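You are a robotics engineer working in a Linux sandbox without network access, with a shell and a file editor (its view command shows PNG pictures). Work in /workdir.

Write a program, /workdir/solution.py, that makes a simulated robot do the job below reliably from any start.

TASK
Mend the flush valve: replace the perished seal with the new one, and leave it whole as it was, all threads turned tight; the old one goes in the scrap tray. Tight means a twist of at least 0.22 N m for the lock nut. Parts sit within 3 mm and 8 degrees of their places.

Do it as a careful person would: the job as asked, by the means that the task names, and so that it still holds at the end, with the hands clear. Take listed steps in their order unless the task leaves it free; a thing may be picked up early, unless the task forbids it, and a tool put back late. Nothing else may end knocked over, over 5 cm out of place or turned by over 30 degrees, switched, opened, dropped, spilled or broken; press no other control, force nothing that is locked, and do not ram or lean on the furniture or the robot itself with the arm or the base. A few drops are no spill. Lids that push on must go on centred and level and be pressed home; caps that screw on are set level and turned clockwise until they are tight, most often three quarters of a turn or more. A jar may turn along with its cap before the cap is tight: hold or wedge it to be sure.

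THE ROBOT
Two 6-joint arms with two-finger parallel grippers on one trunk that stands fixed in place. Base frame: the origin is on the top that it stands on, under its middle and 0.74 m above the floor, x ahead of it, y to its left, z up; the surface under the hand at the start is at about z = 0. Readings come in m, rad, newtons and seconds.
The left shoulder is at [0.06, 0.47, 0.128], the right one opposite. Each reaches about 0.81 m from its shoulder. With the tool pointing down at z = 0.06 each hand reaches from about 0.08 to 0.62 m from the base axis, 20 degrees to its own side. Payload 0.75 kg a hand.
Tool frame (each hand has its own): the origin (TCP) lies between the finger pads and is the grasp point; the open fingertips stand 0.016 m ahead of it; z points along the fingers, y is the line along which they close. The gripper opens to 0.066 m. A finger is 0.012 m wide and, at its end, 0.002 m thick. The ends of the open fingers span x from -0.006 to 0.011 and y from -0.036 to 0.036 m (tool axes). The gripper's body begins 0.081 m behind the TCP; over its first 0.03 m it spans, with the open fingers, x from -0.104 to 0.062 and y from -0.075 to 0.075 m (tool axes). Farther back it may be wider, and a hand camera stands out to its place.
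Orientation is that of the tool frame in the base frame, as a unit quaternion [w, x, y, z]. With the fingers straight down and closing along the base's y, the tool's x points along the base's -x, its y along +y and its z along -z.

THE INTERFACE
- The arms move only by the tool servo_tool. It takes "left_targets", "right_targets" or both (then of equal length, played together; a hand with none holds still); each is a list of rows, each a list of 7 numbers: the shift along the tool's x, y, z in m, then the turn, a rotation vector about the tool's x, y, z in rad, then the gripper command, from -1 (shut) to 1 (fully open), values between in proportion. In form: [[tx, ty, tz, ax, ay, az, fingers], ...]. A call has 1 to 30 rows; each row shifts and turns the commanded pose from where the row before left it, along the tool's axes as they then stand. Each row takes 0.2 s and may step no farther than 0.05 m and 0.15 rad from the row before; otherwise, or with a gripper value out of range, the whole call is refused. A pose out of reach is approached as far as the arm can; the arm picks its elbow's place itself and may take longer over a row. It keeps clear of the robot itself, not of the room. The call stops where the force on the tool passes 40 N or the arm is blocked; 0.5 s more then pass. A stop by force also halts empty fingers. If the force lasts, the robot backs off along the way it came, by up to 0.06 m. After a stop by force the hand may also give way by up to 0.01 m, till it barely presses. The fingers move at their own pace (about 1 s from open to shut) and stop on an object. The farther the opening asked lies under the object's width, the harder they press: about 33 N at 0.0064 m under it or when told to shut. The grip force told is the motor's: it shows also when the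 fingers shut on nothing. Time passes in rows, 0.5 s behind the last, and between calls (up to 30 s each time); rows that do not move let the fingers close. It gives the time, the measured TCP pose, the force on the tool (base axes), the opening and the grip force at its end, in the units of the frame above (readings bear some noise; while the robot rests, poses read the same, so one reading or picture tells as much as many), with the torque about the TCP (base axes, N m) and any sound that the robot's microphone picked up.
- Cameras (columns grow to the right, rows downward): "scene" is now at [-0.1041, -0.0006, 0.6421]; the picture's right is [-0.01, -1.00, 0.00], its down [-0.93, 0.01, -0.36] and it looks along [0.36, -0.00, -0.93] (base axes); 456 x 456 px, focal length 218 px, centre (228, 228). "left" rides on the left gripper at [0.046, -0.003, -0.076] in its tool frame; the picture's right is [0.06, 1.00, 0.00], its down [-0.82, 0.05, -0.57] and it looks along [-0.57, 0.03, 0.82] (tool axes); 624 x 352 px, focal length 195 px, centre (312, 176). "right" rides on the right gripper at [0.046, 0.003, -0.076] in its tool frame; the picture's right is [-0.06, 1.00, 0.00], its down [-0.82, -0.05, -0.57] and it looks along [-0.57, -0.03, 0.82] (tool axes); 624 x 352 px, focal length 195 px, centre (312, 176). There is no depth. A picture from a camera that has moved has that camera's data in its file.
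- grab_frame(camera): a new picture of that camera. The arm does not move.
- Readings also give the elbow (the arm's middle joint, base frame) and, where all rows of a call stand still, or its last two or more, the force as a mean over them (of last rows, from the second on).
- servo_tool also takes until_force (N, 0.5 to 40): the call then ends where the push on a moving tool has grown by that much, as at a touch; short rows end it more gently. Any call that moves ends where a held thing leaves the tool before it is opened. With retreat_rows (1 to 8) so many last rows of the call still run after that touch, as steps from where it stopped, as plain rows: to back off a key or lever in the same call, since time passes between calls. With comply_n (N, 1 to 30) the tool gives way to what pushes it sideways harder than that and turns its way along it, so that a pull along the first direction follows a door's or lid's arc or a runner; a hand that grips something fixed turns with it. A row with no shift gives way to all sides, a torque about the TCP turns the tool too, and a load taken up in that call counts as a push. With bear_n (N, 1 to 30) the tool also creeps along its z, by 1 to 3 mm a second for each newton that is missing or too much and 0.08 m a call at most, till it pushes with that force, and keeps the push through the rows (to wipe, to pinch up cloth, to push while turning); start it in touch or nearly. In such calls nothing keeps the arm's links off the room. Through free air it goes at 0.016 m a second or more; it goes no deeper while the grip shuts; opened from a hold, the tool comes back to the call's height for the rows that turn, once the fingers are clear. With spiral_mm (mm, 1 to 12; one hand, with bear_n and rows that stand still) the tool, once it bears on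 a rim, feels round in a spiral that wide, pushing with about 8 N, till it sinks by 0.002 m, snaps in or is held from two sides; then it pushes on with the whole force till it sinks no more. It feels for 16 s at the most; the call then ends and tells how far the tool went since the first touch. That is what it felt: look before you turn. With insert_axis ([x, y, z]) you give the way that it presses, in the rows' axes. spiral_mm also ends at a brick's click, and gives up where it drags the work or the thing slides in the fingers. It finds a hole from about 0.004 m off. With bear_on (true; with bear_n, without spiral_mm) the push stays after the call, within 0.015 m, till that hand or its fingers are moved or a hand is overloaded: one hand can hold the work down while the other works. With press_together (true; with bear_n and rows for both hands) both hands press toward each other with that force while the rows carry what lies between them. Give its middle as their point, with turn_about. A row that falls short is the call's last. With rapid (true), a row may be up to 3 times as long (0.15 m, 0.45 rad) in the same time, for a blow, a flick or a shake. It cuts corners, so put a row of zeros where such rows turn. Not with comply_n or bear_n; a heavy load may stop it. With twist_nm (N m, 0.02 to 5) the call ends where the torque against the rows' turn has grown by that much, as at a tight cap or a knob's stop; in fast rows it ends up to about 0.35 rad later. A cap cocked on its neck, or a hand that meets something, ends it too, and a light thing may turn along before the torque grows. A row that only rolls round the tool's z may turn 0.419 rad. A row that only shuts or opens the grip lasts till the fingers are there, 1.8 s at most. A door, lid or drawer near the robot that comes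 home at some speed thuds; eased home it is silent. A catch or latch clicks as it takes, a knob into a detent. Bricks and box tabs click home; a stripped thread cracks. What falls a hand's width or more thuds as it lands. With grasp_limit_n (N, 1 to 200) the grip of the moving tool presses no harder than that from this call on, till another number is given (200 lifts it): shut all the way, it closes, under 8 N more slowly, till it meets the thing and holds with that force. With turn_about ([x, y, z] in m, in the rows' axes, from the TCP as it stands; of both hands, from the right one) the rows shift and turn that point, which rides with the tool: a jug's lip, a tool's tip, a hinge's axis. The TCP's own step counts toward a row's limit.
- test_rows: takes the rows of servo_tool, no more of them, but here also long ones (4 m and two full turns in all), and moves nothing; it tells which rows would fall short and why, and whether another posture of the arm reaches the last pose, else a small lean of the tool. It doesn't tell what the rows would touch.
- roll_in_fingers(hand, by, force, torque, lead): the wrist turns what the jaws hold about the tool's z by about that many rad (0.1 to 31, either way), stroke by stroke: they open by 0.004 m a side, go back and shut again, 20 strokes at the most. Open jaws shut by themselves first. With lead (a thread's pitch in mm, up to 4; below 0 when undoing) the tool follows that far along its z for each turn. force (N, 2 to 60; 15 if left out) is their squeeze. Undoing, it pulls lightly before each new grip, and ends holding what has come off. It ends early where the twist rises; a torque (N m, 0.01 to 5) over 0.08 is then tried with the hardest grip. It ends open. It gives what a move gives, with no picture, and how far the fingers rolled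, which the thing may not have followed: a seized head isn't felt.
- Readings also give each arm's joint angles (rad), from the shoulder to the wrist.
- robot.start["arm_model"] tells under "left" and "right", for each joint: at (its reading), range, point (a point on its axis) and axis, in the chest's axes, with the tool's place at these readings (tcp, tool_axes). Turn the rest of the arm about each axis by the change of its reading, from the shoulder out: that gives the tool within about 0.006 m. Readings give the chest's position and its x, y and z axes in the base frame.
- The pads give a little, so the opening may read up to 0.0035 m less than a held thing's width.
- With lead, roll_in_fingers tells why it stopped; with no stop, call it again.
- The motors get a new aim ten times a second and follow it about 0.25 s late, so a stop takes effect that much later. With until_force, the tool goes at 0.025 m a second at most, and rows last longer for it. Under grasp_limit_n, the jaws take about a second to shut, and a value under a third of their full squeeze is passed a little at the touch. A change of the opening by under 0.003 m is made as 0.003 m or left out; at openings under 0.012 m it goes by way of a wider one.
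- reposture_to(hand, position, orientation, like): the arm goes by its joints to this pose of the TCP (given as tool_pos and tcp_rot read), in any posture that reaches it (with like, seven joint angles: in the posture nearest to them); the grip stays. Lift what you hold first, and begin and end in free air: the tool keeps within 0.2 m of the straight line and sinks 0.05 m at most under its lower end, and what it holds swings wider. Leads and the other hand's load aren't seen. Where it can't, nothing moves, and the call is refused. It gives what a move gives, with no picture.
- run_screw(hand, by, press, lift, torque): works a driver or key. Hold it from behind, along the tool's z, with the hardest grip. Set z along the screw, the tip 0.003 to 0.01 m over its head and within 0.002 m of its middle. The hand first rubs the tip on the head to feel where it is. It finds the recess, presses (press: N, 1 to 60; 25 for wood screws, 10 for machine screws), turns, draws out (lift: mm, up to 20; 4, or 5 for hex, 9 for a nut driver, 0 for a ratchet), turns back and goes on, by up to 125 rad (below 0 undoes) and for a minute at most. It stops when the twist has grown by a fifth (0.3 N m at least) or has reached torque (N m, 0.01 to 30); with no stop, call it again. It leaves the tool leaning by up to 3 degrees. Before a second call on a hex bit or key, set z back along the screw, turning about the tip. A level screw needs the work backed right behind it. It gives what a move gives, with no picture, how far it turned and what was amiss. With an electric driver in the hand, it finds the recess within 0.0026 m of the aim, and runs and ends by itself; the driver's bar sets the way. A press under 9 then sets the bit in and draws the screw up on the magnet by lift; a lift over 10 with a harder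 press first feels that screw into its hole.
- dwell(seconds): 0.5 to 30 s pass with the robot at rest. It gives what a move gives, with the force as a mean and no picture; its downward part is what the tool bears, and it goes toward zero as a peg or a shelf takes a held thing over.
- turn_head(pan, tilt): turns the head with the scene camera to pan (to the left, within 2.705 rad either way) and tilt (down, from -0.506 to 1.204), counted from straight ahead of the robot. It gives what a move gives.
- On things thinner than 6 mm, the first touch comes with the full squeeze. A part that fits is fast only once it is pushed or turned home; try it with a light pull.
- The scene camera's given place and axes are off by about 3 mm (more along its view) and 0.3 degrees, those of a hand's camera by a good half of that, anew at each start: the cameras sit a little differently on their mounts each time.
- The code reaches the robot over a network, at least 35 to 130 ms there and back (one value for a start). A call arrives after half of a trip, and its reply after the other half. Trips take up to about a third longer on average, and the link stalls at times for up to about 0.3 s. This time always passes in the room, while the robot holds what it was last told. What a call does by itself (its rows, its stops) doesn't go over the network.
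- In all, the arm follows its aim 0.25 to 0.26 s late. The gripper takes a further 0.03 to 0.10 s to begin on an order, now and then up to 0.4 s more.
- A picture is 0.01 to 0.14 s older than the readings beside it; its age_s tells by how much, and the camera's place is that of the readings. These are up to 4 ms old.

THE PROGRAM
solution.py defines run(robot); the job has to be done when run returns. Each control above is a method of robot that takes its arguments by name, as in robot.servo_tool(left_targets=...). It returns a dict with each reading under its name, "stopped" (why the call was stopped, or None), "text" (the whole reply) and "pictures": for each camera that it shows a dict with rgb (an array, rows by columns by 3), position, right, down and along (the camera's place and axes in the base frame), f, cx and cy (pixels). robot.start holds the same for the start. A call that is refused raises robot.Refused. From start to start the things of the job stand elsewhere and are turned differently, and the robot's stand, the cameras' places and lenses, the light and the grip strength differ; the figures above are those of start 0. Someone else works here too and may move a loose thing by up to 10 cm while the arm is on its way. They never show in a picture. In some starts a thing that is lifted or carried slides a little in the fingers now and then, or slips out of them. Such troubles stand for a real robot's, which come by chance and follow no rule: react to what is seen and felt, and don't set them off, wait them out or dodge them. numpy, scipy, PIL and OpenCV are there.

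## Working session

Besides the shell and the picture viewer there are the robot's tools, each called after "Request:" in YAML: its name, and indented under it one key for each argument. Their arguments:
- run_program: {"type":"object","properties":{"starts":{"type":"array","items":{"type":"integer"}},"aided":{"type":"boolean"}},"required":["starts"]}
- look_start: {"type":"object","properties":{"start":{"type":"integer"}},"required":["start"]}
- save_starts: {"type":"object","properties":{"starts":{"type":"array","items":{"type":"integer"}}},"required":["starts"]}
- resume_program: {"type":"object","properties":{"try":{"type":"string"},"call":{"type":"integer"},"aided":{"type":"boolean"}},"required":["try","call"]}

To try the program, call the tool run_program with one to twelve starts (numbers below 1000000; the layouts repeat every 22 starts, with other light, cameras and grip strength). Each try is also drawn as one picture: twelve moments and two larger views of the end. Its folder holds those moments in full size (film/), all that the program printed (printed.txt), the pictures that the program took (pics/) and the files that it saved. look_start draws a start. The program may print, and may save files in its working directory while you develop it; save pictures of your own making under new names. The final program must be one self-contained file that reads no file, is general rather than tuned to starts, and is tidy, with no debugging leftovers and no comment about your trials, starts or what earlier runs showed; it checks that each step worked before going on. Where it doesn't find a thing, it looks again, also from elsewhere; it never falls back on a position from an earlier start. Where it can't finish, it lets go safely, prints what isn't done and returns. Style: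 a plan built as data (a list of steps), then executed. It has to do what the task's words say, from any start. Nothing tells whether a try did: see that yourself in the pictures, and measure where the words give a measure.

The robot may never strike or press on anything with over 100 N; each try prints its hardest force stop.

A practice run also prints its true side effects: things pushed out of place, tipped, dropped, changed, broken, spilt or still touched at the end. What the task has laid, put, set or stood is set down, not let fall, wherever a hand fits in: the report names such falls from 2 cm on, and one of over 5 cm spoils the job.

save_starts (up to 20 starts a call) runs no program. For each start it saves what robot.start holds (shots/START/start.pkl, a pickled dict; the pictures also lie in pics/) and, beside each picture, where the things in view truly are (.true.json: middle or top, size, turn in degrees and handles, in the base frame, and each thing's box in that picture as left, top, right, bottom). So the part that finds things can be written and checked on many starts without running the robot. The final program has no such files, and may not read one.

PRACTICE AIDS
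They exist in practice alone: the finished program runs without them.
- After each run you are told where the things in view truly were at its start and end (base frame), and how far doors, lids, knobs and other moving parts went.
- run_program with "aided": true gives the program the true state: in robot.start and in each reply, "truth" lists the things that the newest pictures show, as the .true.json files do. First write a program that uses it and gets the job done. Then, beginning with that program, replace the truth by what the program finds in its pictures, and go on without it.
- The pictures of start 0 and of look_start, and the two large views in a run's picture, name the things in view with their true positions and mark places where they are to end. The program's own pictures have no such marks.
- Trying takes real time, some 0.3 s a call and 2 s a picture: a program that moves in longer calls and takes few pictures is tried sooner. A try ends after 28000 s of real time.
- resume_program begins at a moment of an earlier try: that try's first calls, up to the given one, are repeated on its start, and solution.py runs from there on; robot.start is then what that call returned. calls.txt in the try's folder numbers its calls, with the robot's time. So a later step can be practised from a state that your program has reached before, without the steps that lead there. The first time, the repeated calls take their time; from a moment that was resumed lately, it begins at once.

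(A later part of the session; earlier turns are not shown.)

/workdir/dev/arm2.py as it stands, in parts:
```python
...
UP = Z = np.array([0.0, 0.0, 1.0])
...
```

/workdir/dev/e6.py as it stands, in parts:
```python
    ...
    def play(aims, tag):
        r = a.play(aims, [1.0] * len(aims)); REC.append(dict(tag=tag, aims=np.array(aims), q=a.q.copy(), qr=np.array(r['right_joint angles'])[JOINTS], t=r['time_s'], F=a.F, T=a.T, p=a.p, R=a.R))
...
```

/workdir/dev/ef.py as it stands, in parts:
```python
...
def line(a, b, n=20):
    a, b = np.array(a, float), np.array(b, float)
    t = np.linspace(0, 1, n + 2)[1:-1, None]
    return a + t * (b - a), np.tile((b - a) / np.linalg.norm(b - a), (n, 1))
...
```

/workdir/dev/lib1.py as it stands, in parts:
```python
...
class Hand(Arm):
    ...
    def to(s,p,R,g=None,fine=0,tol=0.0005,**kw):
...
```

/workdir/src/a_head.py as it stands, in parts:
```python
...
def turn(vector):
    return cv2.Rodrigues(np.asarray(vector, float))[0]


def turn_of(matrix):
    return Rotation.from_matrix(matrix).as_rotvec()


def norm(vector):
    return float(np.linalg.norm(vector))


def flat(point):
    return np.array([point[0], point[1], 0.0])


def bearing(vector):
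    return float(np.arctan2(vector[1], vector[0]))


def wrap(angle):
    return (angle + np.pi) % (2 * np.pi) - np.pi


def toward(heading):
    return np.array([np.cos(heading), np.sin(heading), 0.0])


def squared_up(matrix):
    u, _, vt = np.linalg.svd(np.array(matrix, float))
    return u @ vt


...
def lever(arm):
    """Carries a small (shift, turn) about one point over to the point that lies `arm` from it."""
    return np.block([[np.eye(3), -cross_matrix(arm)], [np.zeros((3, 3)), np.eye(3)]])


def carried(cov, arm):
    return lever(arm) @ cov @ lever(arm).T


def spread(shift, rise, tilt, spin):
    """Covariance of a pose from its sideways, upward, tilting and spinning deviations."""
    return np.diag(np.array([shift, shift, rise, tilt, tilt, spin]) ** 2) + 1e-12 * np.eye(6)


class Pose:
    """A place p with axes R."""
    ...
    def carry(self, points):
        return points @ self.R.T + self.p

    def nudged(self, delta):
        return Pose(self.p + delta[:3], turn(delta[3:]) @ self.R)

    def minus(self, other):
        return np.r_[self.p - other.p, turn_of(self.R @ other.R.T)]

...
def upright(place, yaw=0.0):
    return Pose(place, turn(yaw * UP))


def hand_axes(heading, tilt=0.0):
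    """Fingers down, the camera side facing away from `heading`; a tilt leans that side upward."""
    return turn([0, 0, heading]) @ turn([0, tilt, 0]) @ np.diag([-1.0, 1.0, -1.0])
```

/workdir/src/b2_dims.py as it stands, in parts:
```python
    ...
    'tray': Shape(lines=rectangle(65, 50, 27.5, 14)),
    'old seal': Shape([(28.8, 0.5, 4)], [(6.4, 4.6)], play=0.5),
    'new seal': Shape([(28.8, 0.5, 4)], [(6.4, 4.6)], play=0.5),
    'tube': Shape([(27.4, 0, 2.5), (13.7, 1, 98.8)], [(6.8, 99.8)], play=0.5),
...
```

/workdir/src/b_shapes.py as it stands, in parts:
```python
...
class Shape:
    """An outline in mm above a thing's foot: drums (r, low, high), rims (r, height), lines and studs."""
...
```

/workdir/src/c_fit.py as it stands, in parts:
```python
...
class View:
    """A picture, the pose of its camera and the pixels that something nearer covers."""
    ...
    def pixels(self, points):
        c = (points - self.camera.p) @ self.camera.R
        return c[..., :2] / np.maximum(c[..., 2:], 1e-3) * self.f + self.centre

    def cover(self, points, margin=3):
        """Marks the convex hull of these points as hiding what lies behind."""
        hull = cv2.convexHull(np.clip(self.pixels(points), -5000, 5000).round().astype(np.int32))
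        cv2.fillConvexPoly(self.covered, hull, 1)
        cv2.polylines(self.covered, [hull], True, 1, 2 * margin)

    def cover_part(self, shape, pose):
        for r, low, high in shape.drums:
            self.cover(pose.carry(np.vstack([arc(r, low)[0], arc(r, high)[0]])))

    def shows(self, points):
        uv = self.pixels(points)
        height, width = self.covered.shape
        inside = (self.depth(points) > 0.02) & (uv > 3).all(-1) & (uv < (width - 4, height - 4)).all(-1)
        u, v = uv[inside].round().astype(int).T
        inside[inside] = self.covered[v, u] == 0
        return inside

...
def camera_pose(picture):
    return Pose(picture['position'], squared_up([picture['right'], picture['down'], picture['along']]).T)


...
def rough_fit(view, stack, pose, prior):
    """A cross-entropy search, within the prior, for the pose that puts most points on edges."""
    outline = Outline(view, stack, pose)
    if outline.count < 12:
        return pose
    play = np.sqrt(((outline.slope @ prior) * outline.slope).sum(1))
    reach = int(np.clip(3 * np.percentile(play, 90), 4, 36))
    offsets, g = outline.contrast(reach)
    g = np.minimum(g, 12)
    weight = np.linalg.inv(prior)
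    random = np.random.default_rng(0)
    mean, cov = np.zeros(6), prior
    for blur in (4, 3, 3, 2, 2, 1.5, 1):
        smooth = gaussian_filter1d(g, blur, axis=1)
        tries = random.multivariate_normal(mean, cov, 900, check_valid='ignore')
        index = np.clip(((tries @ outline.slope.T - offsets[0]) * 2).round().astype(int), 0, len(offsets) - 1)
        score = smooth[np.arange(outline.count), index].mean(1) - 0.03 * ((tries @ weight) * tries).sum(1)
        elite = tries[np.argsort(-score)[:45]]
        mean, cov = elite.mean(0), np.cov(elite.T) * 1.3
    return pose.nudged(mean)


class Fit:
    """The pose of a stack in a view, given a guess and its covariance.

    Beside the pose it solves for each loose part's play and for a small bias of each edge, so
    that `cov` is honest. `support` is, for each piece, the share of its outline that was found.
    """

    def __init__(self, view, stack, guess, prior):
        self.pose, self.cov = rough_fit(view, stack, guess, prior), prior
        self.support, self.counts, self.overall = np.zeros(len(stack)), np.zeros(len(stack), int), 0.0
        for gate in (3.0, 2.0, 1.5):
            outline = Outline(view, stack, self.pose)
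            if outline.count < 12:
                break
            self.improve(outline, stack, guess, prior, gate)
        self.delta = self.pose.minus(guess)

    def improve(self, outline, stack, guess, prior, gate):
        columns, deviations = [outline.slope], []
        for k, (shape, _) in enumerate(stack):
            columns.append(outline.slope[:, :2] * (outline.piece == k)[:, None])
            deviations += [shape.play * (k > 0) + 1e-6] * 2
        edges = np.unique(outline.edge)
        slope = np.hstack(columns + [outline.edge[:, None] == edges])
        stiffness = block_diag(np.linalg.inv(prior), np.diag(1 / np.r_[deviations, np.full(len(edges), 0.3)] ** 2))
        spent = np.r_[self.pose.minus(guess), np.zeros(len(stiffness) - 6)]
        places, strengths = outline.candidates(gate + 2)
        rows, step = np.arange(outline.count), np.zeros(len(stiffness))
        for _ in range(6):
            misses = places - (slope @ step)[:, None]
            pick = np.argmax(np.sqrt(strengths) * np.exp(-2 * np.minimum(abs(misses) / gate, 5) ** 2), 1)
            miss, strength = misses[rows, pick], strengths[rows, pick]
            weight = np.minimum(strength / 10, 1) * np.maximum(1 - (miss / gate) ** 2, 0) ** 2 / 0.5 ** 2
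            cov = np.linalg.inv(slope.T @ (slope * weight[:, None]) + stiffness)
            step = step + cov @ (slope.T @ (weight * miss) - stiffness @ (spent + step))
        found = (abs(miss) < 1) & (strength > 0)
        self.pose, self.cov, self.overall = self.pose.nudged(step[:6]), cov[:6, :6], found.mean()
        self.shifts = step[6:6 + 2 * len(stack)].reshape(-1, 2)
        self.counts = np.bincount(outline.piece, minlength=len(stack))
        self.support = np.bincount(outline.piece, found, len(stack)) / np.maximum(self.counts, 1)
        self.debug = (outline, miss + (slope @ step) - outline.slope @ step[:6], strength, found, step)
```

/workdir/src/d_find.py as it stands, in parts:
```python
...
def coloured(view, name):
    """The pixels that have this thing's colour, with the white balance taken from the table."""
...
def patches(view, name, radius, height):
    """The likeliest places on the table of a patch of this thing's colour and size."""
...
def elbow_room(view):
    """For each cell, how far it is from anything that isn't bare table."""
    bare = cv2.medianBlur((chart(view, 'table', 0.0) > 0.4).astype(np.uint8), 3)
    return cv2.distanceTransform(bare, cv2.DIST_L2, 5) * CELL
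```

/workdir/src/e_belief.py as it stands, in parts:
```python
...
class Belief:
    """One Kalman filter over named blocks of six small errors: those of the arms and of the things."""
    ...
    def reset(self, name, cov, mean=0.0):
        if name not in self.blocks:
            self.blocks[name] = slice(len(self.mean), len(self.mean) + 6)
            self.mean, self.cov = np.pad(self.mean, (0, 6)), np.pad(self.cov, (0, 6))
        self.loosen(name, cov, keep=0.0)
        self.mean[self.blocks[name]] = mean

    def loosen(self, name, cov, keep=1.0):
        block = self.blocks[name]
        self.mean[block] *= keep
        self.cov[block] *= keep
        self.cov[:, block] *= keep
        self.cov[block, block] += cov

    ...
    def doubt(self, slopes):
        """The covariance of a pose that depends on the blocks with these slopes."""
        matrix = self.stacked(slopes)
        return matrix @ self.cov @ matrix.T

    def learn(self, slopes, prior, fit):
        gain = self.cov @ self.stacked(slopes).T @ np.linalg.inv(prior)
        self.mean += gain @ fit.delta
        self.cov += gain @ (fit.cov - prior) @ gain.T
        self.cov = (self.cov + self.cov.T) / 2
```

View /tmp/m1.png

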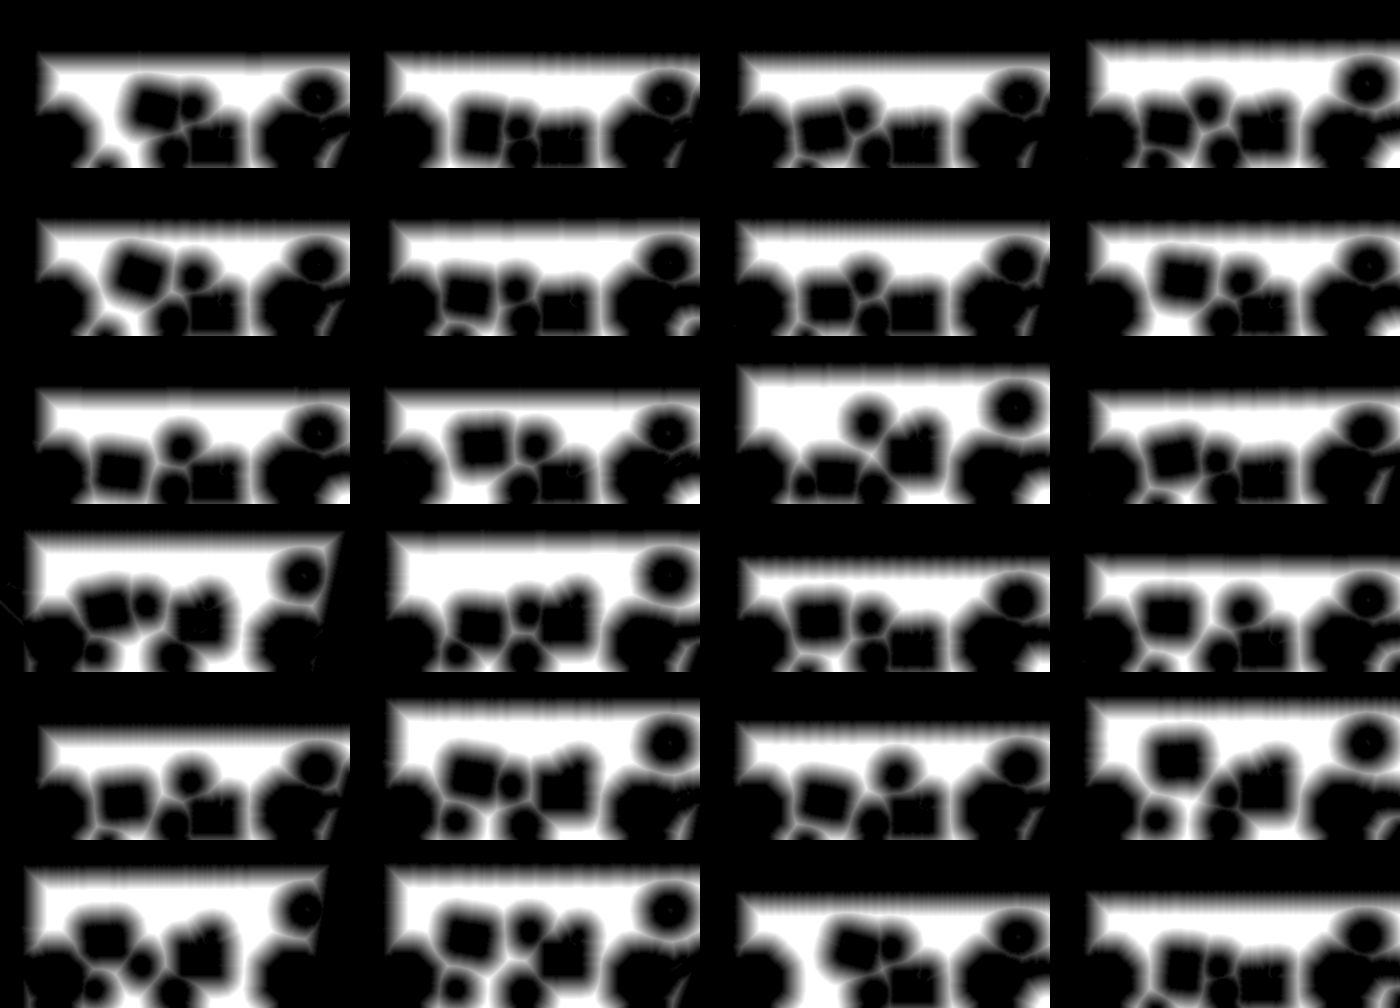

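```bash
cd /workdir/src; cat > f_arm.py <<'E'


# ---------------------------------------------------------------- the arms

JOINTS = [0, 1, 3, 4, 5, 6]
DEAD_BAND = np.array([5.5, 9.0, 8.5, 2.0, 3.5, 5.0]) / 1000
OPEN = 0.066

# One finger in mm, from its inner face: the edges that the hand's camera sees, and its hull.
FINGER_EDGES = np.array([
    [(8.37, 3.11, 13.81), (17.41, 22.13, -30.51)], [(9.08, 0.15, 15.73), (2.1, 0.01, 15.52)],
    [(-2.17, 0.22, 13.55), (-24.49, 6.31, -47.93)], [(12.27, 8.26, -45.89), (19.29, 9.42, -53.59)],
    [(16.62, 9.1, -55.04), (2.11, 8.53, -55.34)], [(6.8, 4.07, -25.52), (8.1, 8.52, -41.64)]])
FINGER_HULL = np.array([(9, 0, 16), (8, 3, 15), (-3, 0, 15), (-25, 6, -48), (8, 4, -25), (18, 23, -30),
                        (20, 9, -54), (22, 45, -45), (-25, 45, -60)])
FINGERTIP = np.array([(10, 0, 15.5), (0.5, 0, 15.5), (-2.5, 0, 13.5)])

# Balls (x, y, z, radius) in mm that enclose a finger and the rest of the hand.
FINGER_BALLS = np.array([(4, 2, 9, 7), (1, 6, -8, 11), (-2, 12, -30, 18), (0, 22, -58, 26)])
HAND_BALLS = np.array([(-80, 0, -125, 29), (-40, 0, -110, 29), (0, -48, -105, 27), (0, 0, -108, 27), (0, 48, -105, 27),
                       (44, 0, -95, 19), (0, 0, -155, 40)])


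class Trouble(Exception):
    """An attempt went wrong."""


class Slipped(Trouble):
    """What the hand held has left it."""


def both_fingers(points, width):
    """Points of one finger, in mm, set out on both fingers at this opening."""
    right = np.array(points, float)
    right[..., 1] += width / 2 / MM
    left = right.copy()
    left[..., 1] *= -1
    return np.concatenate([right, left])


class Chain:
    """The kinematics of one arm."""

    def __init__(self, start, hand):
        model, chest = start['arm_model'][hand], np.array(start['chest position'])
        self.at, self.range, points, axes = (np.array(model[key])[JOINTS] for key in ('at', 'range', 'point', 'axis'))
        self.points, self.axes = points + chest, axes / np.linalg.norm(axes, axis=1, keepdims=True)
        self.tool = Pose(model['tcp'] + chest, squared_up(model['tool_axes']).T)
        self.roll_sense = np.sign(self.axes[5] @ self.tool.R[:, 2])

    def forward(self, q):
        """The tool's pose, its Jacobian and a point on each joint."""
        link, axes, points = Pose(), np.zeros((6, 3)), np.zeros((6, 3))
        for j, (axis, point) in enumerate(zip(self.axes, self.points)):
            axes[j], points[j] = link.R @ axis, link.carry(point)
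            swing = turn(axis * (q[j] - self.at[j]))
            link = link @ Pose(point - swing @ point, swing)
        tool = link @ self.tool
        return tool, np.vstack([np.cross(axes, tool.p - points).T, axes.T]), points

    def inverse(self, pose, q):
        for _ in range(30):
            tool, jacobian, _ = self.forward(q)
            miss = pose.minus(tool)
            if norm(miss) < 2e-5:
                return q
            step = np.linalg.solve(jacobian.T @ jacobian + 1e-5 * np.eye(6), jacobian.T @ miss)
            q = q + step * min(1, 0.3 / abs(step).max())
        raise Trouble('a pose is out of reach')

    def radial(self, point):
        return bearing(point - self.points[0])

    def posture(self, pose):
        """The joint angles for a pose, with the elbow up and the wrist bent down."""
        q = np.array([self.axes[0, 2] * self.radial(pose.p), 0.3, 1.4, 0, 1.4, 0])
        q[5] = self.roll_sense * bearing(self.forward(q)[0].R.T @ pose.R[:, 0])
        q = self.inverse(pose, q)
        q[5] = wrap(q[5])
        if (q < self.range[:, 0] + 0.08).any() or (q > self.range[:, 1] - 0.08).any() or q[2] < 0.3 or q[4] < 0.35:
            raise Trouble('a pose is awkward for the arm')
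        return q

    def loads(self, q):
        """Roughly, the torque of the arm's weight on each joint."""
        tool, jacobian, points = self.forward(q)
        weights = [(1, (points[1] + points[2]) / 2, 9.8), (2, (points[2] + points[4]) / 2, 9.8),
                   (5, (points[4] + tool.p) / 2 - 0.01 * tool.R[:, 0], 8.8)]
        return sum((jacobian[3:].T * np.cross(centre - points, -weight * UP)).sum(1) * (np.arange(6) <= last)
                   for last, centre, weight in weights)


class Arm:
    """An arm whose poses are the true ones as far as they are known, and the camera on its hand.

    The joints stick, so each one is aimed past its goal by half of its dead band; `middle` is how
    far the aim lies from a joint when it rests in the middle of that band.
    """

    def __init__(self, robot, hand, belief):
        self.robot, self.hand, self.belief = robot, hand, belief
        self.chain = Chain(robot.start, hand)
        self.read(robot.start)
        self.aim, self.middle, self.opening = self.q, np.zeros(6), OPEN
        self.command = self.chain.forward(self.q)[0]
        self.held, self.hold = None, None
        belief.reset((hand, 'offset'), np.diag([0.014, 0.008, 0.012, 0.035, 0.016, 0.045]) ** 2, [0, 0, 0.01, 0, 0, 0])
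        belief.reset((hand, 'flex'), np.diag([0.001, 0.001, 0.002, 0.006, 0.004, 0.002]) ** 2, [0, 0, -0.002, 0, 0.008, 0])
        belief.reset((hand, 'local'), self.LOCAL)
        self.find_mount()

    LOCAL = spread(0.0006, 0.0006, 0.003, 0.003)
    JITTER = spread(0.00015, 0.0002, 0.0015, 0.0015)

    def read(self, reply):
        self.q = np.array(reply[self.hand + '_joint angles'])[JOINTS]
        self.force, self.torque = (np.array(reply[self.hand + key]) for key in ('_contact_force', '_ft_torque'))
        self.width, self.squeeze = reply[self.hand + '_grip_width'], reply[self.hand + '_grip_force']

    def find_mount(self):
        """Finds where the camera sits on the hand from the fingers' outline in its first picture."""
        start = self.robot.start
        picture, quaternion = start['pictures'][self.hand], start[self.hand + '_tcp_rot']
        tool = Pose(start[self.hand + '_tool_pos'], Rotation.from_quat(np.roll(quaternion, -1)).as_matrix())
        told = tool.inverse() @ camera_pose(picture)
        fingers = Shape(lines=both_fingers(FINGER_EDGES, self.width), pace=1.5)
        prior = spread(0.002, 0.002, 0.003, 0.003)
        fit = Fit(View(picture, told), [(fingers, 0)], Pose(), carried(prior, -told.p))
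        self.camera_seat = fit.pose.inverse() @ told if fit.overall > 0.6 else told
        self.belief.reset((self.hand, 'mount'), spread(0.0004, 0.0007, 0.002, 0.002) if fit.overall > 0.6 else prior)

    # ---- where the hand truly is

    def error(self, q):
        return self.belief[self.hand, 'offset'] + self.belief[self.hand, 'flex'] * self.chain.loads(q)

    def tool(self):
        return self.chain.forward(self.q + self.error(self.q))[0].nudged(self.belief[self.hand, 'local'])

    def mount(self):
        return self.camera_seat.nudged(self.belief[self.hand, 'mount'])

    def camera(self):
        return self.tool() @ self.mount()

    def grip(self):
        """The held thing's pose in the tool frame."""
        return self.mount() @ self.hold

    def load(self):
        """The held thing's pose."""
        return self.camera() @ self.hold

    def joints(self, pose, near):
        """The readings at which the tool truly has this pose."""
        error = self.error(near)
        true = self.chain.inverse(pose.nudged(-self.belief[self.hand, 'local']), near + error)
        return true - self.error(true - error)

    def slopes(self, point):
        """How this arm's errors displace a thing that its camera sees at `point`."""
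        tool, jacobian, _ = self.chain.forward(self.q + self.error(self.q))
        back = -lever(point - tool.p)
        return {(self.hand, 'offset'): back @ jacobian, (self.hand, 'flex'): back @ jacobian * self.chain.loads(self.q),
                (self.hand, 'local'): back,
                (self.hand, 'mount'): -lever(point - self.camera().p) @ block_diag(tool.R, tool.R)}

    def balls(self, q, width):
        """Balls (x, y, z, radius) that enclose the forearm, the hand and what it holds."""
        tool, _, points = self.chain.forward(q)
        hand = np.vstack([HAND_BALLS, both_fingers(FINGER_BALLS, width)]) * MM
        if self.held:
            rim = arc(SHAPES[self.held].drums[0, 0] - 0.006, 0.006)[0][::6]
            hand = np.vstack([hand, np.c_[self.grip().carry(rim), np.full(len(rim), 0.007)]])
        forearm = np.c_[np.linspace(points[2], points[4], 7), np.full(7, 0.036)]
        return np.vstack([forearm, np.c_[tool.carry(hand[:, :3]), hand[:, 3]]])

    # ---- moving

    def send(self, rows, **options):
        """Plays rows of (shift, turn, opening). Returns why they were stopped, if they were."""
        before = self.q
        rows = [[*map(float, row[:6]), float(np.clip(row[6] / (OPEN / 2) - 1, -1, 1))] for row in rows]
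        for first in range(0, len(rows), 30):
            reply = self.robot.servo_tool(**{self.hand + '_targets': rows[first:first + 30]}, **options)
            if reply['stopped']:
                break
        self.read(reply)
        keep = np.exp(-norm((self.q - before)[:5]) / 0.8)
        self.belief.loosen((self.hand, 'local'), (1 - keep ** 2) * self.LOCAL, keep)
        if reply['stopped']:
            self.aim, self.middle, self.command = self.q, np.zeros(6), self.chain.forward(self.q)[0]
        if self.held and self.opening < PARTS[self.held].width and (self.squeeze < 4 or 'left the tool' in reply['text']):
            name, self.held = self.held, None
            raise Slipped('the %s slipped out of the fingers' % name)
        return reply['stopped']

    def follow(self, goals, touching=False, **options):
        """Moves the joints through these angles, against their friction."""
        rows, at, way = [], self.q, np.zeros(6)
        aim = self.aim if touching else self.q + self.middle
        for goal in goals:
            moves = abs(goal - at) > 0.0012
            way, at = np.where(moves, np.sign(goal - at), way), np.where(moves, goal, at)
            aim = np.where(way != 0, goal + self.middle + way * DEAD_BAND, aim)
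            pose = self.chain.forward(aim)[0]
            step = self.command.inverse() @ pose
            rows.append([*step.p, *turn_of(step.R), self.opening])
            self.command = pose
        before, self.aim = self.q, aim
        stopped = self.send(rows, **options)
        if not stopped and not touching:
            self.learn_middle(self.q - before, way)
        return stopped

    def learn_middle(self, travel, way):
        lag = self.aim - self.q
        trust = np.where((abs(travel) > 0.0015) & (way != 0), min(0.4 + 3 * norm(travel), 0.9), 0)
        self.middle = self.middle + trust * (lag - way * DEAD_BAND - self.middle)
        self.middle = np.clip(self.middle, lag - DEAD_BAND - 0.003, lag + DEAD_BAND + 0.003)

    def move(self, *poses, pace=0.03, touching=False, **options):
        """Takes the tool in straight lines through these poses, by `pace` in each row at most."""
        goals, here, q = [], self.tool(), self.q
        for pose in poses:
            way = pose.minus(here)
            count = int(max(norm(way[:3]) / pace, norm(way[3:]) / 0.1)) + 1
            for k in range(1, count + 1):
                q = self.joints(here.nudged(way * k / count), q)
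                goals.append(q)
            here = pose
        return self.follow(goals, touching, **options)

    def settle(self, goal, tip=(0, 0, 0), within=0.0005):
        """Corrects until the point `tip` of the tool lies where the goal has it; the wrist does the fine work."""
        for _ in range(5):
            tool = self.tool()
            point = tool.carry(np.array(tip))
            miss = goal.carry(np.array(tip)) - point
            level = abs(miss[2]) < 0.0015 and norm(goal.minus(tool)[3:5]) < 0.014
            if level and norm(miss[:2]) < within:
                return
            if level and norm(miss[:2]) < 0.0015:
                wrist = (lever(point - tool.p) @ self.chain.forward(self.q)[1])[:2, 3:5]
                step = np.linalg.solve(wrist.T @ wrist + 1e-3 * np.eye(2), wrist.T @ miss[:2])
                self.follow([self.q + np.r_[0, 0, 0, step, 0]])
            else:
                self.move(goal)

    def roll_angle(self):
        return self.chain.roll_sense * self.q[5]

    def roll(self, angle, pace=0.41, **options):
        """Turns the hand about the tool's z; above zero is clockwise, seen from the wrist."""
        count = int(abs(angle) / pace) + 1
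        self.aim = self.aim + np.r_[np.zeros(5), self.chain.roll_sense * angle]
        self.command = self.command @ Pose(R=turn(angle * UP))
        return self.send([[0, 0, 0, 0, 0, angle / count, self.opening]] * count, **options)

    def set_opening(self, opening):
        self.opening = min(opening, OPEN)
        self.send([[0, 0, 0, 0, 0, 0, self.opening]])

    def take(self, name, pose):
        """Shuts the fingers on a part that lies at this pose."""
        width = PARTS[name].width
        self.set_opening(width - 0.010)
        if self.squeeze < 10 or not -0.0055 < self.width - width < 0.003:
            self.set_opening(width + 0.016)
            raise Trouble('the fingers missed the %s' % name)
        grip = self.tool().inverse() @ pose
        grip.p[1] = 0
        self.held, self.hold = name, self.mount().inverse() @ grip

    def let_go(self):
        name, self.held = self.held, None
        self.set_opening(PARTS[name].width + 0.014)

    # ---- looking

    def look(self):
        """A view from the hand with the fingers and their load marked; the load's pose is measured anew."""
        view = View(self.robot.grab_frame(camera=self.hand)['pictures'][self.hand], self.camera())
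        for finger in np.split(both_fingers(FINGER_HULL, self.width) * MM, 2):
            view.cover(self.tool().carry(finger), 2)
        if self.held:
            self.measure_load(view)
            view.cover_part(SHAPES[self.held], self.load())
        return view

    def measure_load(self, view):
        load = self.load()
        for slide in (1, 5):
            prior = carried(spread(0.001 * slide, 0.001 * slide, 0.02 * slide, 0), load.p - self.tool().p)
            fit = Fit(view, [(SHAPES[self.held], 0)], load, prior)
            if fit.overall > 0.7:
                self.hold = view.camera.inverse() @ fit.pose
                return
E
```

```text
(no output)
```

```bash
cd /workdir/src; python3 - <<'E'
s=open('f_arm.py').read()
old=s[s.index("    def measure_load"):]
s=s.replace(old,'''    def measure_load(self, view):
        tool = self.tool()
        axes = block_diag(tool.R, tool.R)
        for slide in (1, 4):
            guess = view.camera @ self.first_hold
            slack = np.diag([0.0015 * slide, 0.0006, 0.0015 * slide, 0.006 * slide, 0.025 * slide, 0.006 * slide]) ** 2
            fit = Fit(view, [(SHAPES[self.held], 0)], guess, carried(axes @ slack @ axes.T, guess.p - tool.p))
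            if fit.overall > 0.7:
                self.hold = view.camera.inverse() @ fit.pose
                if slide > 1 or fit.surprise > 6:
                    self.first_hold = self.hold
                return
''')
s=s.replace("self.held, self.hold = None, None","self.held = self.hold = self.first_hold = None")
s=s.replace('''        self.held, self.hold = name, self.mount().inverse() @ grip
''','''        self.held = name
        self.hold = self.first_hold = self.mount().inverse() @ grip
''')
s=s.replace('''    def roll_angle(self):''','''    def press(self, depth):
        """Aims this far below where the tool rests, which pushes with about 2 N for each mm."""
        return self.move(self.tool() + -depth * UP, touching=True)

    def relax(self):
        self.follow([self.q])

    def roll_angle(self):''')
open('f_arm.py','w').write(s)
s=open('c_fit.py').read()
s=s.replace('''        self.support, self.counts, self.overall = np.zeros(len(stack)), np.zeros(len(stack), int), 0.0
''','''        self.overall = self.sharpness = 0.0
''')
s=s.replace('''            if outline.count < 12:
                break
''','''            if outline.count < 20:
                self.overall = self.sharpness = 0.0
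                break
''')
s=s.replace('''        self.delta = self.pose.minus(guess)
''','''        self.delta = self.pose.minus(guess)
        self.surprise = float(self.delta @ np.linalg.solve(prior, self.delta))
''')
s=s.replace('''        self.counts = np.bincount(outline.piece, minlength=len(stack))
        self.support = np.bincount(outline.piece, found, len(stack)) / np.maximum(self.counts, 1)
''','''        self.sharpness = (found * np.minimum(strength / 20, 1)).mean()
''')
s=s.replace('''`support` is, for each piece, the share of its outline that was found.''','''`overall` is the share of the outline that was found.''')
open('c_fit.py','w').write(s)
E
cat > g_bench.py <<'E'


# ---------------------------------------------------------------- the things on the table

SETTLED = spread(0.0015, 0.0002, 0.002, 3 * DEG)
SHIFTED = spread(0.005, 0.0002, 0.002, 8 * DEG)
MAST = (-0.015, 0.0, 0.05, 1.0)
TABLE = (0.0, 0.0, 9.0, 0.0)


class Bench:
    """Where the things are. `built` has the height of each part that is on the stand's rod."""

    def __init__(self, belief):
        self.belief, self.anchors, self.fixtures, self.room = belief, {}, [], None
        self.built = {name: PARTS[name].seat for name in ('old seal', 'tube', 'cage', 'float', 'head', 'nut')}
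        self.play = {}

    def pose(self, name):
        if name in self.built:
            return self.pose('stand') @ Pose(self.built[name] * UP) + np.r_[self.play.get(name, (0, 0)), 0]
        return self.anchors[name].nudged(self.belief[name])

    def lay(self, name, pose, doubt):
        self.forget(name)
        self.anchors[name] = pose
        self.belief.reset(name, doubt)

    def forget(self, name):
        for record in (self.built, self.anchors, self.play):
            record.pop(name, None)

    def stack(self, name):
        return [(SHAPES[name], 0.0)] + [(SHAPES[part], z) for part, z in self.built.items() if name == 'stand']

    def sight(self, arm, view, name):
        """Measures a thing in a view from the hand. False if it isn't about where it is believed to be."""
        for moved in (False, True):
            if moved:
                self.belief.loosen(name, SHIFTED)
            guess = self.pose(name)
            slopes = {name: np.eye(6), **arm.slopes(guess.p)}
            prior = self.belief.doubt(slopes) + carried(arm.JITTER, guess.p - arm.tool().p)
            fit = Fit(view, self.stack(name), guess, prior)
            if fit.overall > 0.65 and fit.surprise < 30:
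                self.belief.learn(slopes, prior, fit)
                view.camera = arm.camera()
                if name == 'stand':
                    self.play = dict(zip(self.built, fit.shifts[1:]))
                return True
        return False

    def gauge(self, view, name):
        """Measures how high a part is on the rod. False if the view doesn't show it there."""
        guess = self.pose(name)
        fit = Fit(view, [(SHAPES[name], 0.0)], guess, spread(SHAPES[name].play + 0.0001, 0.002, 0.006, 0))
        if fit.overall < 0.6 or not self.tinted(view, name, fit.pose):
            return False
        self.built[name] += fit.delta[2]
        return True

    @staticmethod
    def tinted(view, name, pose):
        """Whether the top of a part at this pose has the part's colour."""
        shape = SHAPES[name]
        points = pose.carry(arc((shape.drums[-1, 0] + shape.rims[0, 0]) / 2, shape.rims[0, 1])[0])
        u, v = view.pixels(points[view.shows(points)]).round().astype(int).T
        return len(u) > 0 and coloured(view, name)[v, u].mean() > 0.3

    def search(self, view, name):
        """Looks for a thing all over a view, and believes it to be where it fits best."""
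        radius, height = SHAPES[name].drums[0, ::2] if name in PARTS else (0.06, 0.014)
        levels = (0.0, PEG_SHOULDER) if name == 'new seal' else (0.0,)
        yaws = [0.0] if name in PARTS else np.arange(-90, 90, 22.5) * DEG
        others = [self.pose(other).p for other in self.anchors if other != name and other in PARTS]
        fits = [Fit(view, self.stack(name), upright(place + level * UP, yaw), spread(0.008, 0.003, 0.01, 12 * DEG))
                for level in levels for place in patches(view, name, radius, level + height) for yaw in yaws
                if all(norm(flat(place - other)) > 0.03 for other in others)]
        fits = [fit for fit in fits if fit.overall > 0.7 and (name not in PARTS or self.tinted(view, name, fit.pose))]
        if not fits:
            return False
        pose = max(fits, key=lambda fit: fit.sharpness - 0.005 * fit.surprise).pose
        level = min(levels, key=lambda z: abs(z - pose.p[2]))
        self.lay(name, upright(flat(pose.p) + level * UP, pose.yaw()), SHIFTED)
        return True

    def posts(self, without=()):
        """Upright cylinders (x, y, radius, top) that enclose the things."""
        posts = list(self.fixtures)
        for name in [*self.anchors, *self.built]:
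            if name in without or (name in self.built and 'stand' in without):
                continue
            x, y, z = self.pose(name).p
            posts += [(x, y, r, z + high + 0.002) for r, _, high in SHAPES[name].drums]
            posts += [(x, y, norm(line[0, :2]), line[0, 2] + 0.003) for line in SHAPES[name].lines[:1]]
        return posts

    def free_spots(self, near, room, suits):
        """Bare places of the table that suit, the best first."""
        cost = np.linalg.norm(CELLS - flat(near), axis=2) - 0.6 * np.minimum(self.room, 0.09)
        cost[(self.room < room) | ~suits(CELLS)] = np.inf
        for x, y, r, _ in self.posts():
            cost[np.linalg.norm(CELLS - (x, y, 0), axis=2) < r + room] = np.inf
        while np.isfinite(cost.min()):
            spot = CELLS[np.unravel_index(cost.argmin(), cost.shape)]
            cost[np.linalg.norm(CELLS - spot, axis=2) < 0.03] = np.inf
            yield spot


def clearance(balls, posts):
    posts = np.array(posts)
    aside = np.linalg.norm(balls[:, None, :2] - posts[:, :2], axis=2) - posts[:, 2]
    above = balls[:, None, 2] - posts[:, 3]
    return (np.hypot(np.maximum(aside, 0), np.maximum(above, 0)) - balls[:, 3:]).min()
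E
cat > h_job.py <<'E'


# ---------------------------------------------------------------- the job

SLANT = 42 * DEG       # the tilt at which the hand's body passes the rod while the fingers carry a seal along it
SWING = 2.9            # how far the hand rolls to either side
PECKS = [np.zeros(3)] + [r * toward(2 * np.pi * k * 0.382) for r, count in ((0.0011, 6), (0.0022, 9)) for k in range(count)]


class Job:
    def __init__(self, robot):
        self.robot = robot
        belief = Belief()
        self.bench = Bench(belief)
        self.right, self.left = Arm(robot, 'right', belief), Arm(robot, 'left', belief)

    # ---- getting about

    def travel(self, arm, goal):
        """Takes the hand to a pose on a low way that clears everything, leaving and arriving vertically."""
        start, last = arm.tool(), arm.chain.posture(goal)
        if norm(flat(goal.p - start.p)) < 0.012 and norm(goal.minus(start)[3:]) < 0.1:
            arm.move(goal)
            return
        posts = self.bench.posts() + [TABLE]
        count = int(max(norm(flat(goal.p - start.p)) / 0.025, norm(last - arm.q) / 0.2)) + 1
        way, q = [], arm.q
        for share in np.linspace(0, 1, count + 1):
            place = flat(start.p + share * (goal.p - start.p)) + min(start.p[2], goal.p[2]) * UP
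            pose = Pose(place, arm.chain.forward(arm.q + share * (last - arm.q))[0].R)
            q = arm.chain.inverse(pose, q)
            while clearance(arm.balls(q, arm.width), posts) < 0.016:
                pose = pose + 0.006 * UP
                q = arm.chain.inverse(pose, q)
            way.append(pose)
        floor = np.array([pose.p[2] for pose in way])
        floor[[0, -1]] = np.maximum(floor[[0, -1]], (start.p[2], goal.p[2]))
        apart = abs(np.arange(count + 1)[:, None] - np.arange(count + 1))
        heights = (floor - 0.04 * np.maximum(apart - 1, 0)).max(1)
        way = [Pose(flat(pose.p) + z * UP, pose.R) for pose, z in zip(way, heights)]
        way[0], way[-1] = Pose(way[0].p, start.R), Pose(way[-1].p, goal.R)
        if arm.move(*way, goal, pace=0.03 if arm.held else 0.04):
            raise Trouble('the %s hand met something on its way' % arm.hand)

    def withdraw(self, arm):
        place = arm.chain.points[0] * (1, 0.9, 0) + (0.24, 0, 0.32)
        if norm(arm.tool().p - place) > 0.12:
            self.travel(arm, Pose(place, hand_axes(arm.chain.radial(place))))

    def rise(self, arm, height):
        tool = arm.tool()
        arm.move(Pose(flat(tool.p) + max(height, tool.p[2]) * UP, tool.R))

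    def stance(self, arm, pose_for, heading, without, turns=np.arange(-180, 180, 15)):
        """The heading near this one at which the arm has most room for a pose, and that room."""
        posts, best = self.bench.posts(without) + [MAST], (-np.inf, None, None)
        for extra in sorted(np.array(turns) * DEG, key=abs):
            if 0.03 - 0.006 * abs(extra) <= best[0]:
                break
            pose = pose_for(heading + extra)
            try:
                q = arm.chain.posture(pose)
                arm.chain.posture(pose + 0.06 * UP)
            except Trouble:
                continue
            room = clearance(arm.balls(q, OPEN), posts)
            best = max(best, (min(room, 0.03) - 0.006 * abs(extra), heading + extra, room), key=lambda entry: entry[0])
        if best[1] is None:
            raise Trouble('the %s hand cannot get there' % arm.hand)
        return best[1:]

    # ---- finding

    def scene(self):
        picture = self.robot.grab_frame(camera='scene')['pictures']['scene']
        return View(picture, camera_pose(picture))

    def seek(self, name):
        """Searches the table from the head, with the arms out of the way, and then from the hands."""
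        for arm in (self.right, self.left):
            self.withdraw(arm)
        for pan in (None, -0.5, 0.5):
            if pan is not None:
                self.robot.turn_head(pan=pan, tilt=1.15)
            if self.bench.search(self.scene(), name):
                return
        for arm, places in ((self.right, [(0.3, -0.35), (0.15, -0.27), (0.28, -0.1)]), (self.left, [(0.28, 0.2)])):
            for x, y in places:
                self.travel(arm, Pose((x, y, 0.26), hand_axes(arm.chain.radial(np.array([x, y, 0])), 0.3)))
                if self.bench.search(arm.look(), name):
                    if arm is self.left:
                        self.withdraw(arm)
                    return
            self.withdraw(arm)
        raise Trouble('the %s was not found' % name)

    def approach(self, arm, name, pose_for):
        """Takes the hand to a pose near a thing and sees it from there, wherever it has got to."""
        for _ in range(7):
            if name not in self.bench.anchors:
                self.seek(name)
            self.travel(arm, pose_for())
            view = arm.look()
            if self.bench.sight(arm, view, name):
                if norm(pose_for().p - arm.tool().p) < 0.012:
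                    return view
            elif not self.bench.search(view, name):
                self.seek(name)
        raise Trouble('the %s could not be made out' % name)

    def check(self, arm, name):
        view = arm.look()
        if not self.bench.sight(arm, view, name):
            raise Trouble('the %s is not where it was' % name)
        return view

    # ---- picking and putting

    def grasp(self, name, heading, tilt):
        """The tool's pose for taking a part where it lies."""
        foot, axes, part = self.bench.pose(name).p, hand_axes(heading, tilt), PARTS[name]
        if tilt:
            return Pose(foot + part.height / 2 * UP - axes @ (0.003, 0, 0.008), axes)
        return Pose(foot + part.grip * UP - axes[:, 0] * (0.005 if part.height < 0.01 else 0), axes)

    def reach_for(self, arm, name, tilt=0.0):
        """Brings the open fingers round a part."""
        on_rod = name in self.bench.built
        thing = 'stand' if on_rod else name
        heading = None

        def hover():
            nonlocal heading
            radial = arm.chain.radial(self.bench.pose(name).p)
            heading = self.stance(arm, lambda h: self.grasp(name, h, tilt), radial - (np.pi / 2 if tilt else 0), [thing])[0]
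            grasp = self.grasp(name, heading, tilt)
            return grasp + max(0.045, (ROD_TOP + 0.042 - grasp.p[2]) * on_rod) * UP

        arm.opening = min(PARTS[name].width + 0.03, OPEN)
        self.approach(arm, thing, hover)
        for height in (0.15, 0.08, 0.02) if on_rod and tilt else (0.025,):
            arm.move(self.grasp(name, heading, tilt) + height * UP, pace=0.02)
            self.check(arm, thing)
        if arm.move(self.grasp(name, heading, tilt), pace=0.012):
            raise Trouble('the fingers met something beside the %s' % name)
        if self.grasp(name, heading, tilt).p[2] < 0.016:
            arm.press(0.0015)
        else:
            self.check(arm, thing)
            arm.settle(self.grasp(name, heading, tilt), within=0.0008)

    def pick(self, arm, name, tilt=0.0):
        """Takes a part and lifts it clear of what it sat on."""
        if arm.held != name:
            self.reach_for(arm, name, tilt)
            arm.take(name, self.bench.pose(name))
        on_rod, start = name in self.bench.built, self.bench.pose(name).p
        self.bench.forget(name)
        if not on_rod:
            if start[2] > 0.015:
                self.bench.fixtures.append((*start[:2], 0.03, 0.036))
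            arm.move(arm.tool() + 0.03 * UP, pace=0.01)
            return
        self.bench.belief.loosen('stand', SETTLED * 0.2)
        stages = [0.075, 0.11, 0.15] if tilt else [start[2] + 0.02]
        for height in stages + [ROD_TOP + 0.012]:
            arm.move(self.over_rod(arm, height), pace=0.006 if tilt else 0.01)
            if arm.load().p[2] < height - 0.005:
                raise Trouble('the %s sticks on the rod' % name)
            if tilt:
                self.bench.sight(arm, arm.look(), 'stand')

    def over_rod(self, arm, height, aside=0.0):
        """The tool's pose, turned as it is, that has the held part's foot on the rod's axis."""
        return arm.tool() + (self.bench.pose('stand').carry(height * UP) + aside - arm.load().p)

    def carrying(self, arm, foot, heading, tilt):
        """The tool's pose that has the held part upright with its foot here."""
        axes, grip = hand_axes(heading, tilt), arm.grip()
        axes = turn(np.cross(axes @ grip.R[:, 2], UP)) @ axes
        return Pose(foot - axes @ grip.p, axes)

    def put(self, arm, foot, heading, tilt=0.0):
        """Stands the held part on a level surface and sees that it stays there."""
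        name = arm.held
        self.travel(arm, self.carrying(arm, foot, heading, tilt) + 0.02 * UP)
        arm.look()
        goal = self.carrying(arm, foot, heading, tilt)
        lowest = goal.carry(both_fingers(FINGERTIP, arm.width) * MM)[:, 2].min()
        goal = goal + max(foot[2] - lowest, 0) * UP
        arm.move(goal + 0.004 * UP, pace=0.01)
        arm.move(goal + -0.0015 * UP, pace=0.003, touching=True)
        load = arm.load()
        self.bench.lay(name, upright(flat(load.p) + foot[2] * UP, load.yaw()), spread(0.003, 0.0003, 0.003, 0))
        arm.let_go()
        arm.move(arm.tool() + 0.035 * UP, pace=0.015)
        self.check(arm, name)

    def put_aside(self, arm, spots, tilt=0.0):
        for spot in spots:
            try:
                heading, room = self.stance(arm, lambda h: self.carrying(arm, spot, h, tilt),
                                            arm.chain.radial(spot) - (np.pi / 2 if tilt else 0), ())
            except Trouble:
                continue
            if room > 0.015:
                return self.put(arm, spot, heading, tilt)
        raise Trouble('there is no room for the %s' % arm.held)

    # ---- working along the rod

    def thread_on(self, arm, tilt=0.0):
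        """Slides the held part down the rod as far as it goes, feeling for the way in where it catches."""
        name, part = arm.held, PARTS[arm.held]
        heading = None

        def above(aside=0.0):
            nonlocal heading
            foot = self.bench.pose('stand').carry((ROD_TOP + 0.012) * UP)
            heading = self.heading_at_rod(arm, tilt)
            return self.carrying(arm, foot + aside * toward(heading), heading, tilt)

        self.approach(arm, 'stand', lambda: above(0.06 if name == 'cage' else 0.045))
        arm.move(above(), pace=0.02)
        for gate in part.gates:
            offset = np.r_[self.bench.play.get('tube', (0, 0)), 0] if name in ('cage', 'float') else np.zeros(3)
            arm.move(self.over_rod(arm, gate + 0.004, offset), pace=0.01)
            arm.settle(self.over_rod(arm, gate + 0.004, offset), arm.grip().p)
            for peck in PECKS:
                arm.move(self.over_rod(arm, gate + 0.003, offset + peck), self.over_rod(arm, gate - 0.006, offset + peck),
                         pace=0.004, touching=True)
                if arm.load().p[2] < gate - 0.0032:
                    break
            else:
                raise Trouble('the %s does not go on' % name)
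        if name != 'nut':
            for height in np.linspace(arm.load().p[2], part.seat - 0.002, int((arm.load().p[2] - part.seat) / 0.035) + 2)[1:]:
                arm.move(self.over_rod(arm, height), pace=0.0045, touching=True, until_force=15)
                if arm.load().p[2] > max(height + 0.004, part.seat + 0.0025):
                    raise Trouble('the %s sticks on the rod' % name)
        self.bench.belief.loosen('stand', SETTLED * 0.2)

    def heading_at_rod(self, arm, tilt):
        """The heading for putting the held part on, which for a vertical hand turns it as it was on the stand."""
        stand = self.bench.pose('stand')
        radial = arm.chain.radial(stand.p)
        if tilt:
            foot = stand.carry(PARTS[arm.held].seat * UP)
            return self.stance(arm, lambda h: self.carrying(arm, foot, h, tilt), radial - np.pi / 2, ['stand'])[0]
        askew = stand.yaw() - (Pose(R=hand_axes(radial)) @ arm.grip()).yaw()
        return radial + wrap(6 * askew) / 6

    def grip_nut(self, roll):
        """Rolls the open hand to this angle, centres it on the nut and shuts it."""
        arm, bench = self.right, self.bench
        arm.roll(roll - arm.roll_angle())
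        if not bench.gauge(self.check(arm, 'stand'), 'nut'):
            raise Trouble('the nut is not on the rod')
        heading = arm.tool().yaw() + np.pi
        arm.settle(self.grasp('nut', heading, 0.0), (0, 0, 0.011))
        arm.take('nut', bench.pose('nut'))

    def turn_nut(self, angle, **options):
        """Turns the held nut; above zero is down the thread. Returns why it was stopped, if it was."""
        arm = self.right
        before = arm.roll_angle()
        stopped = arm.roll(angle, **options)
        self.bench.built['nut'] -= (arm.roll_angle() - before) / (2 * np.pi) * PITCH
        self.bench.belief.loosen('stand', SETTLED)
        return stopped

    def stand_turned(self, yaw):
        self.check(self.right, 'stand')
        return wrap(self.bench.pose('stand').yaw() - yaw)

    # ---- the steps

    def survey(self, _):
        self.bench.room = elbow_room(self.scene())
        view = self.scene()
        for name in ('stand', 'new seal', 'tray'):
            if not self.bench.search(view, name):
                self.seek(name)
        self.withdraw(self.left)

    def unscrew(self, name):
        arm, bench = self.right, self.bench
        self.reach_for(arm, name)
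        self.grip_nut(SWING)
        for depth in (0.004, 0.008, 0.013):
            yaw = bench.pose('stand').yaw()
            arm.press(depth)
            self.turn_nut(-0.25, pace=0.06)
            turned = self.stand_turned(yaw)
            if turned < 0.12:
                break
            self.turn_nut(0.25, pace=0.06)
        else:
            raise Trouble('the stand turns along with the nut')
        arm.relax()
        for stroke_count in range(14):
            self.turn_nut(-SWING - arm.roll_angle())
            if stroke_count >= 5 and self.comes_free():
                return
            arm.let_go()
            self.grip_nut(SWING)
        raise Trouble('the nut does not come off')

    def comes_free(self):
        arm = self.right
        for _ in range(2):
            height = arm.tool().p[2]
            arm.press(-0.003)
            if arm.tool().p[2] < height + 0.0012 or arm.force[2] < -9.5:
                arm.relax()
                return False
        return True

    def take_off(self, name):
        arm = self.right
        self.pick(arm, name)
        stand, shoulder = self.bench.pose('stand').p, flat(arm.chain.points[0])

        def suits(cells):
            return ((abs(np.linalg.norm(cells - shoulder, axis=2) - 0.31) < 0.11)
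                    & (np.linalg.norm(cells - stand, axis=2) > 0.2) & (cells[..., 1] < stand[1] - 0.13))

        self.put_aside(arm, self.bench.free_spots(stand, SHAPES[name].drums[0, 0] + 0.035, suits))

    def pass_over(self, name):
        self.pick(self.right, name, SLANT)
        shoulders = [flat(arm.chain.points[0]) for arm in (self.right, self.left)]

        def suits(cells):
            return np.all([np.linalg.norm(cells - shoulder, axis=2) < 0.555 for shoulder in shoulders], axis=0)

        self.put_aside(self.right, self.bench.free_spots((0.3, 0.0), 0.06, suits), SLANT)

    def scrap(self, name):
        arm, bench = self.left, self.bench
        self.withdraw(self.right)
        self.pick(arm, name)

        def heading():
            tray = bench.pose('tray')
            radial = arm.chain.radial(tray.p)
            return radial + wrap(2 * (tray.yaw() + np.pi / 2 - radial)) / 2

        self.approach(arm, 'tray', lambda: self.carrying(arm, bench.pose('tray').p + 0.08 * UP, heading(), 0.0))
        self.put(arm, flat(bench.pose('tray').p) + TRAY_FLOOR * UP, heading())
        self.withdraw(arm)

    def fit(self, name):
        arm, bench = self.right, self.bench
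        tilt = SLANT if name == 'new seal' else 0.0
        self.pick(arm, name, tilt)
        self.thread_on(arm, tilt)
        bench.built[name] = arm.load().p[2]
        if name == 'nut':
            return
        arm.let_go()
        arm.move(arm.tool() + 0.02 * UP, pace=0.01)
        if not bench.gauge(self.check(arm, 'stand'), name) or abs(bench.built[name] - PARTS[name].seat) > 0.0025:
            raise Trouble('the %s is not home' % name)
        bench.built[name] = PARTS[name].seat
        self.rise(arm, ROD_TOP + 0.045)

    def screw_on(self, name):
        arm, bench = self.right, self.bench
        for _ in range(16):
            arm.press(0.0025)
            swing = SWING - arm.roll_angle()
            free = min((bench.built[name] - PARTS[name].seat - 0.0008) / PITCH * 2 * np.pi, swing)
            stopped = free > 0.4 and self.turn_nut(free, twist_nm=0.2)
            if not stopped and SWING - arm.roll_angle() > 0.1:
                stopped = self.turn_nut(SWING - arm.roll_angle(), pace=0.1, twist_nm=0.15)
            if stopped and bench.built[name] < PARTS[name].seat + 0.0015:
                return
            arm.let_go()
            self.grip_nut(-SWING)
        raise Trouble('the nut does not run down the thread')

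    def tighten(self, name):
        arm = self.right
        arm.let_go()
        self.grip_nut(0.0)
        yaw = self.bench.pose('stand').yaw()
        arm.press(0.005)
        for _ in range(20):
            self.turn_nut(0.015)
            if arm.torque[2] > 0.5:
                break
        self.stand_turned(yaw)
        arm.relax()
        arm.let_go()

    def clear(self, _):
        self.rise(self.right, ROD_TOP + 0.045)
        self.check(self.right, 'stand')
        self.withdraw(self.right)

    def recover(self):
        for arm in (self.right, self.left):
            if not arm.held:
                arm.set_opening(OPEN)


PLAN = [
    (Job.survey, 'table'),
    (Job.unscrew, 'nut'),
    *[(Job.take_off, name) for name in ('nut', 'head', 'float', 'cage', 'tube')],
    (Job.pass_over, 'old seal'),
    (Job.scrap, 'old seal'),
    *[(Job.fit, name) for name in ('new seal', 'tube', 'cage', 'float', 'head', 'nut')],
    (Job.screw_on, 'nut'),
    (Job.tighten, 'nut'),
    (Job.clear, 'hands'),
]


def run(robot):
    job = Job(robot)
    for action, name in PLAN:
        try:
            action(job, name)
        except Trouble as trouble:
            print('Not done:', action.__name__, name, '-', trouble)
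            return
E
```

```text
(no output)
```

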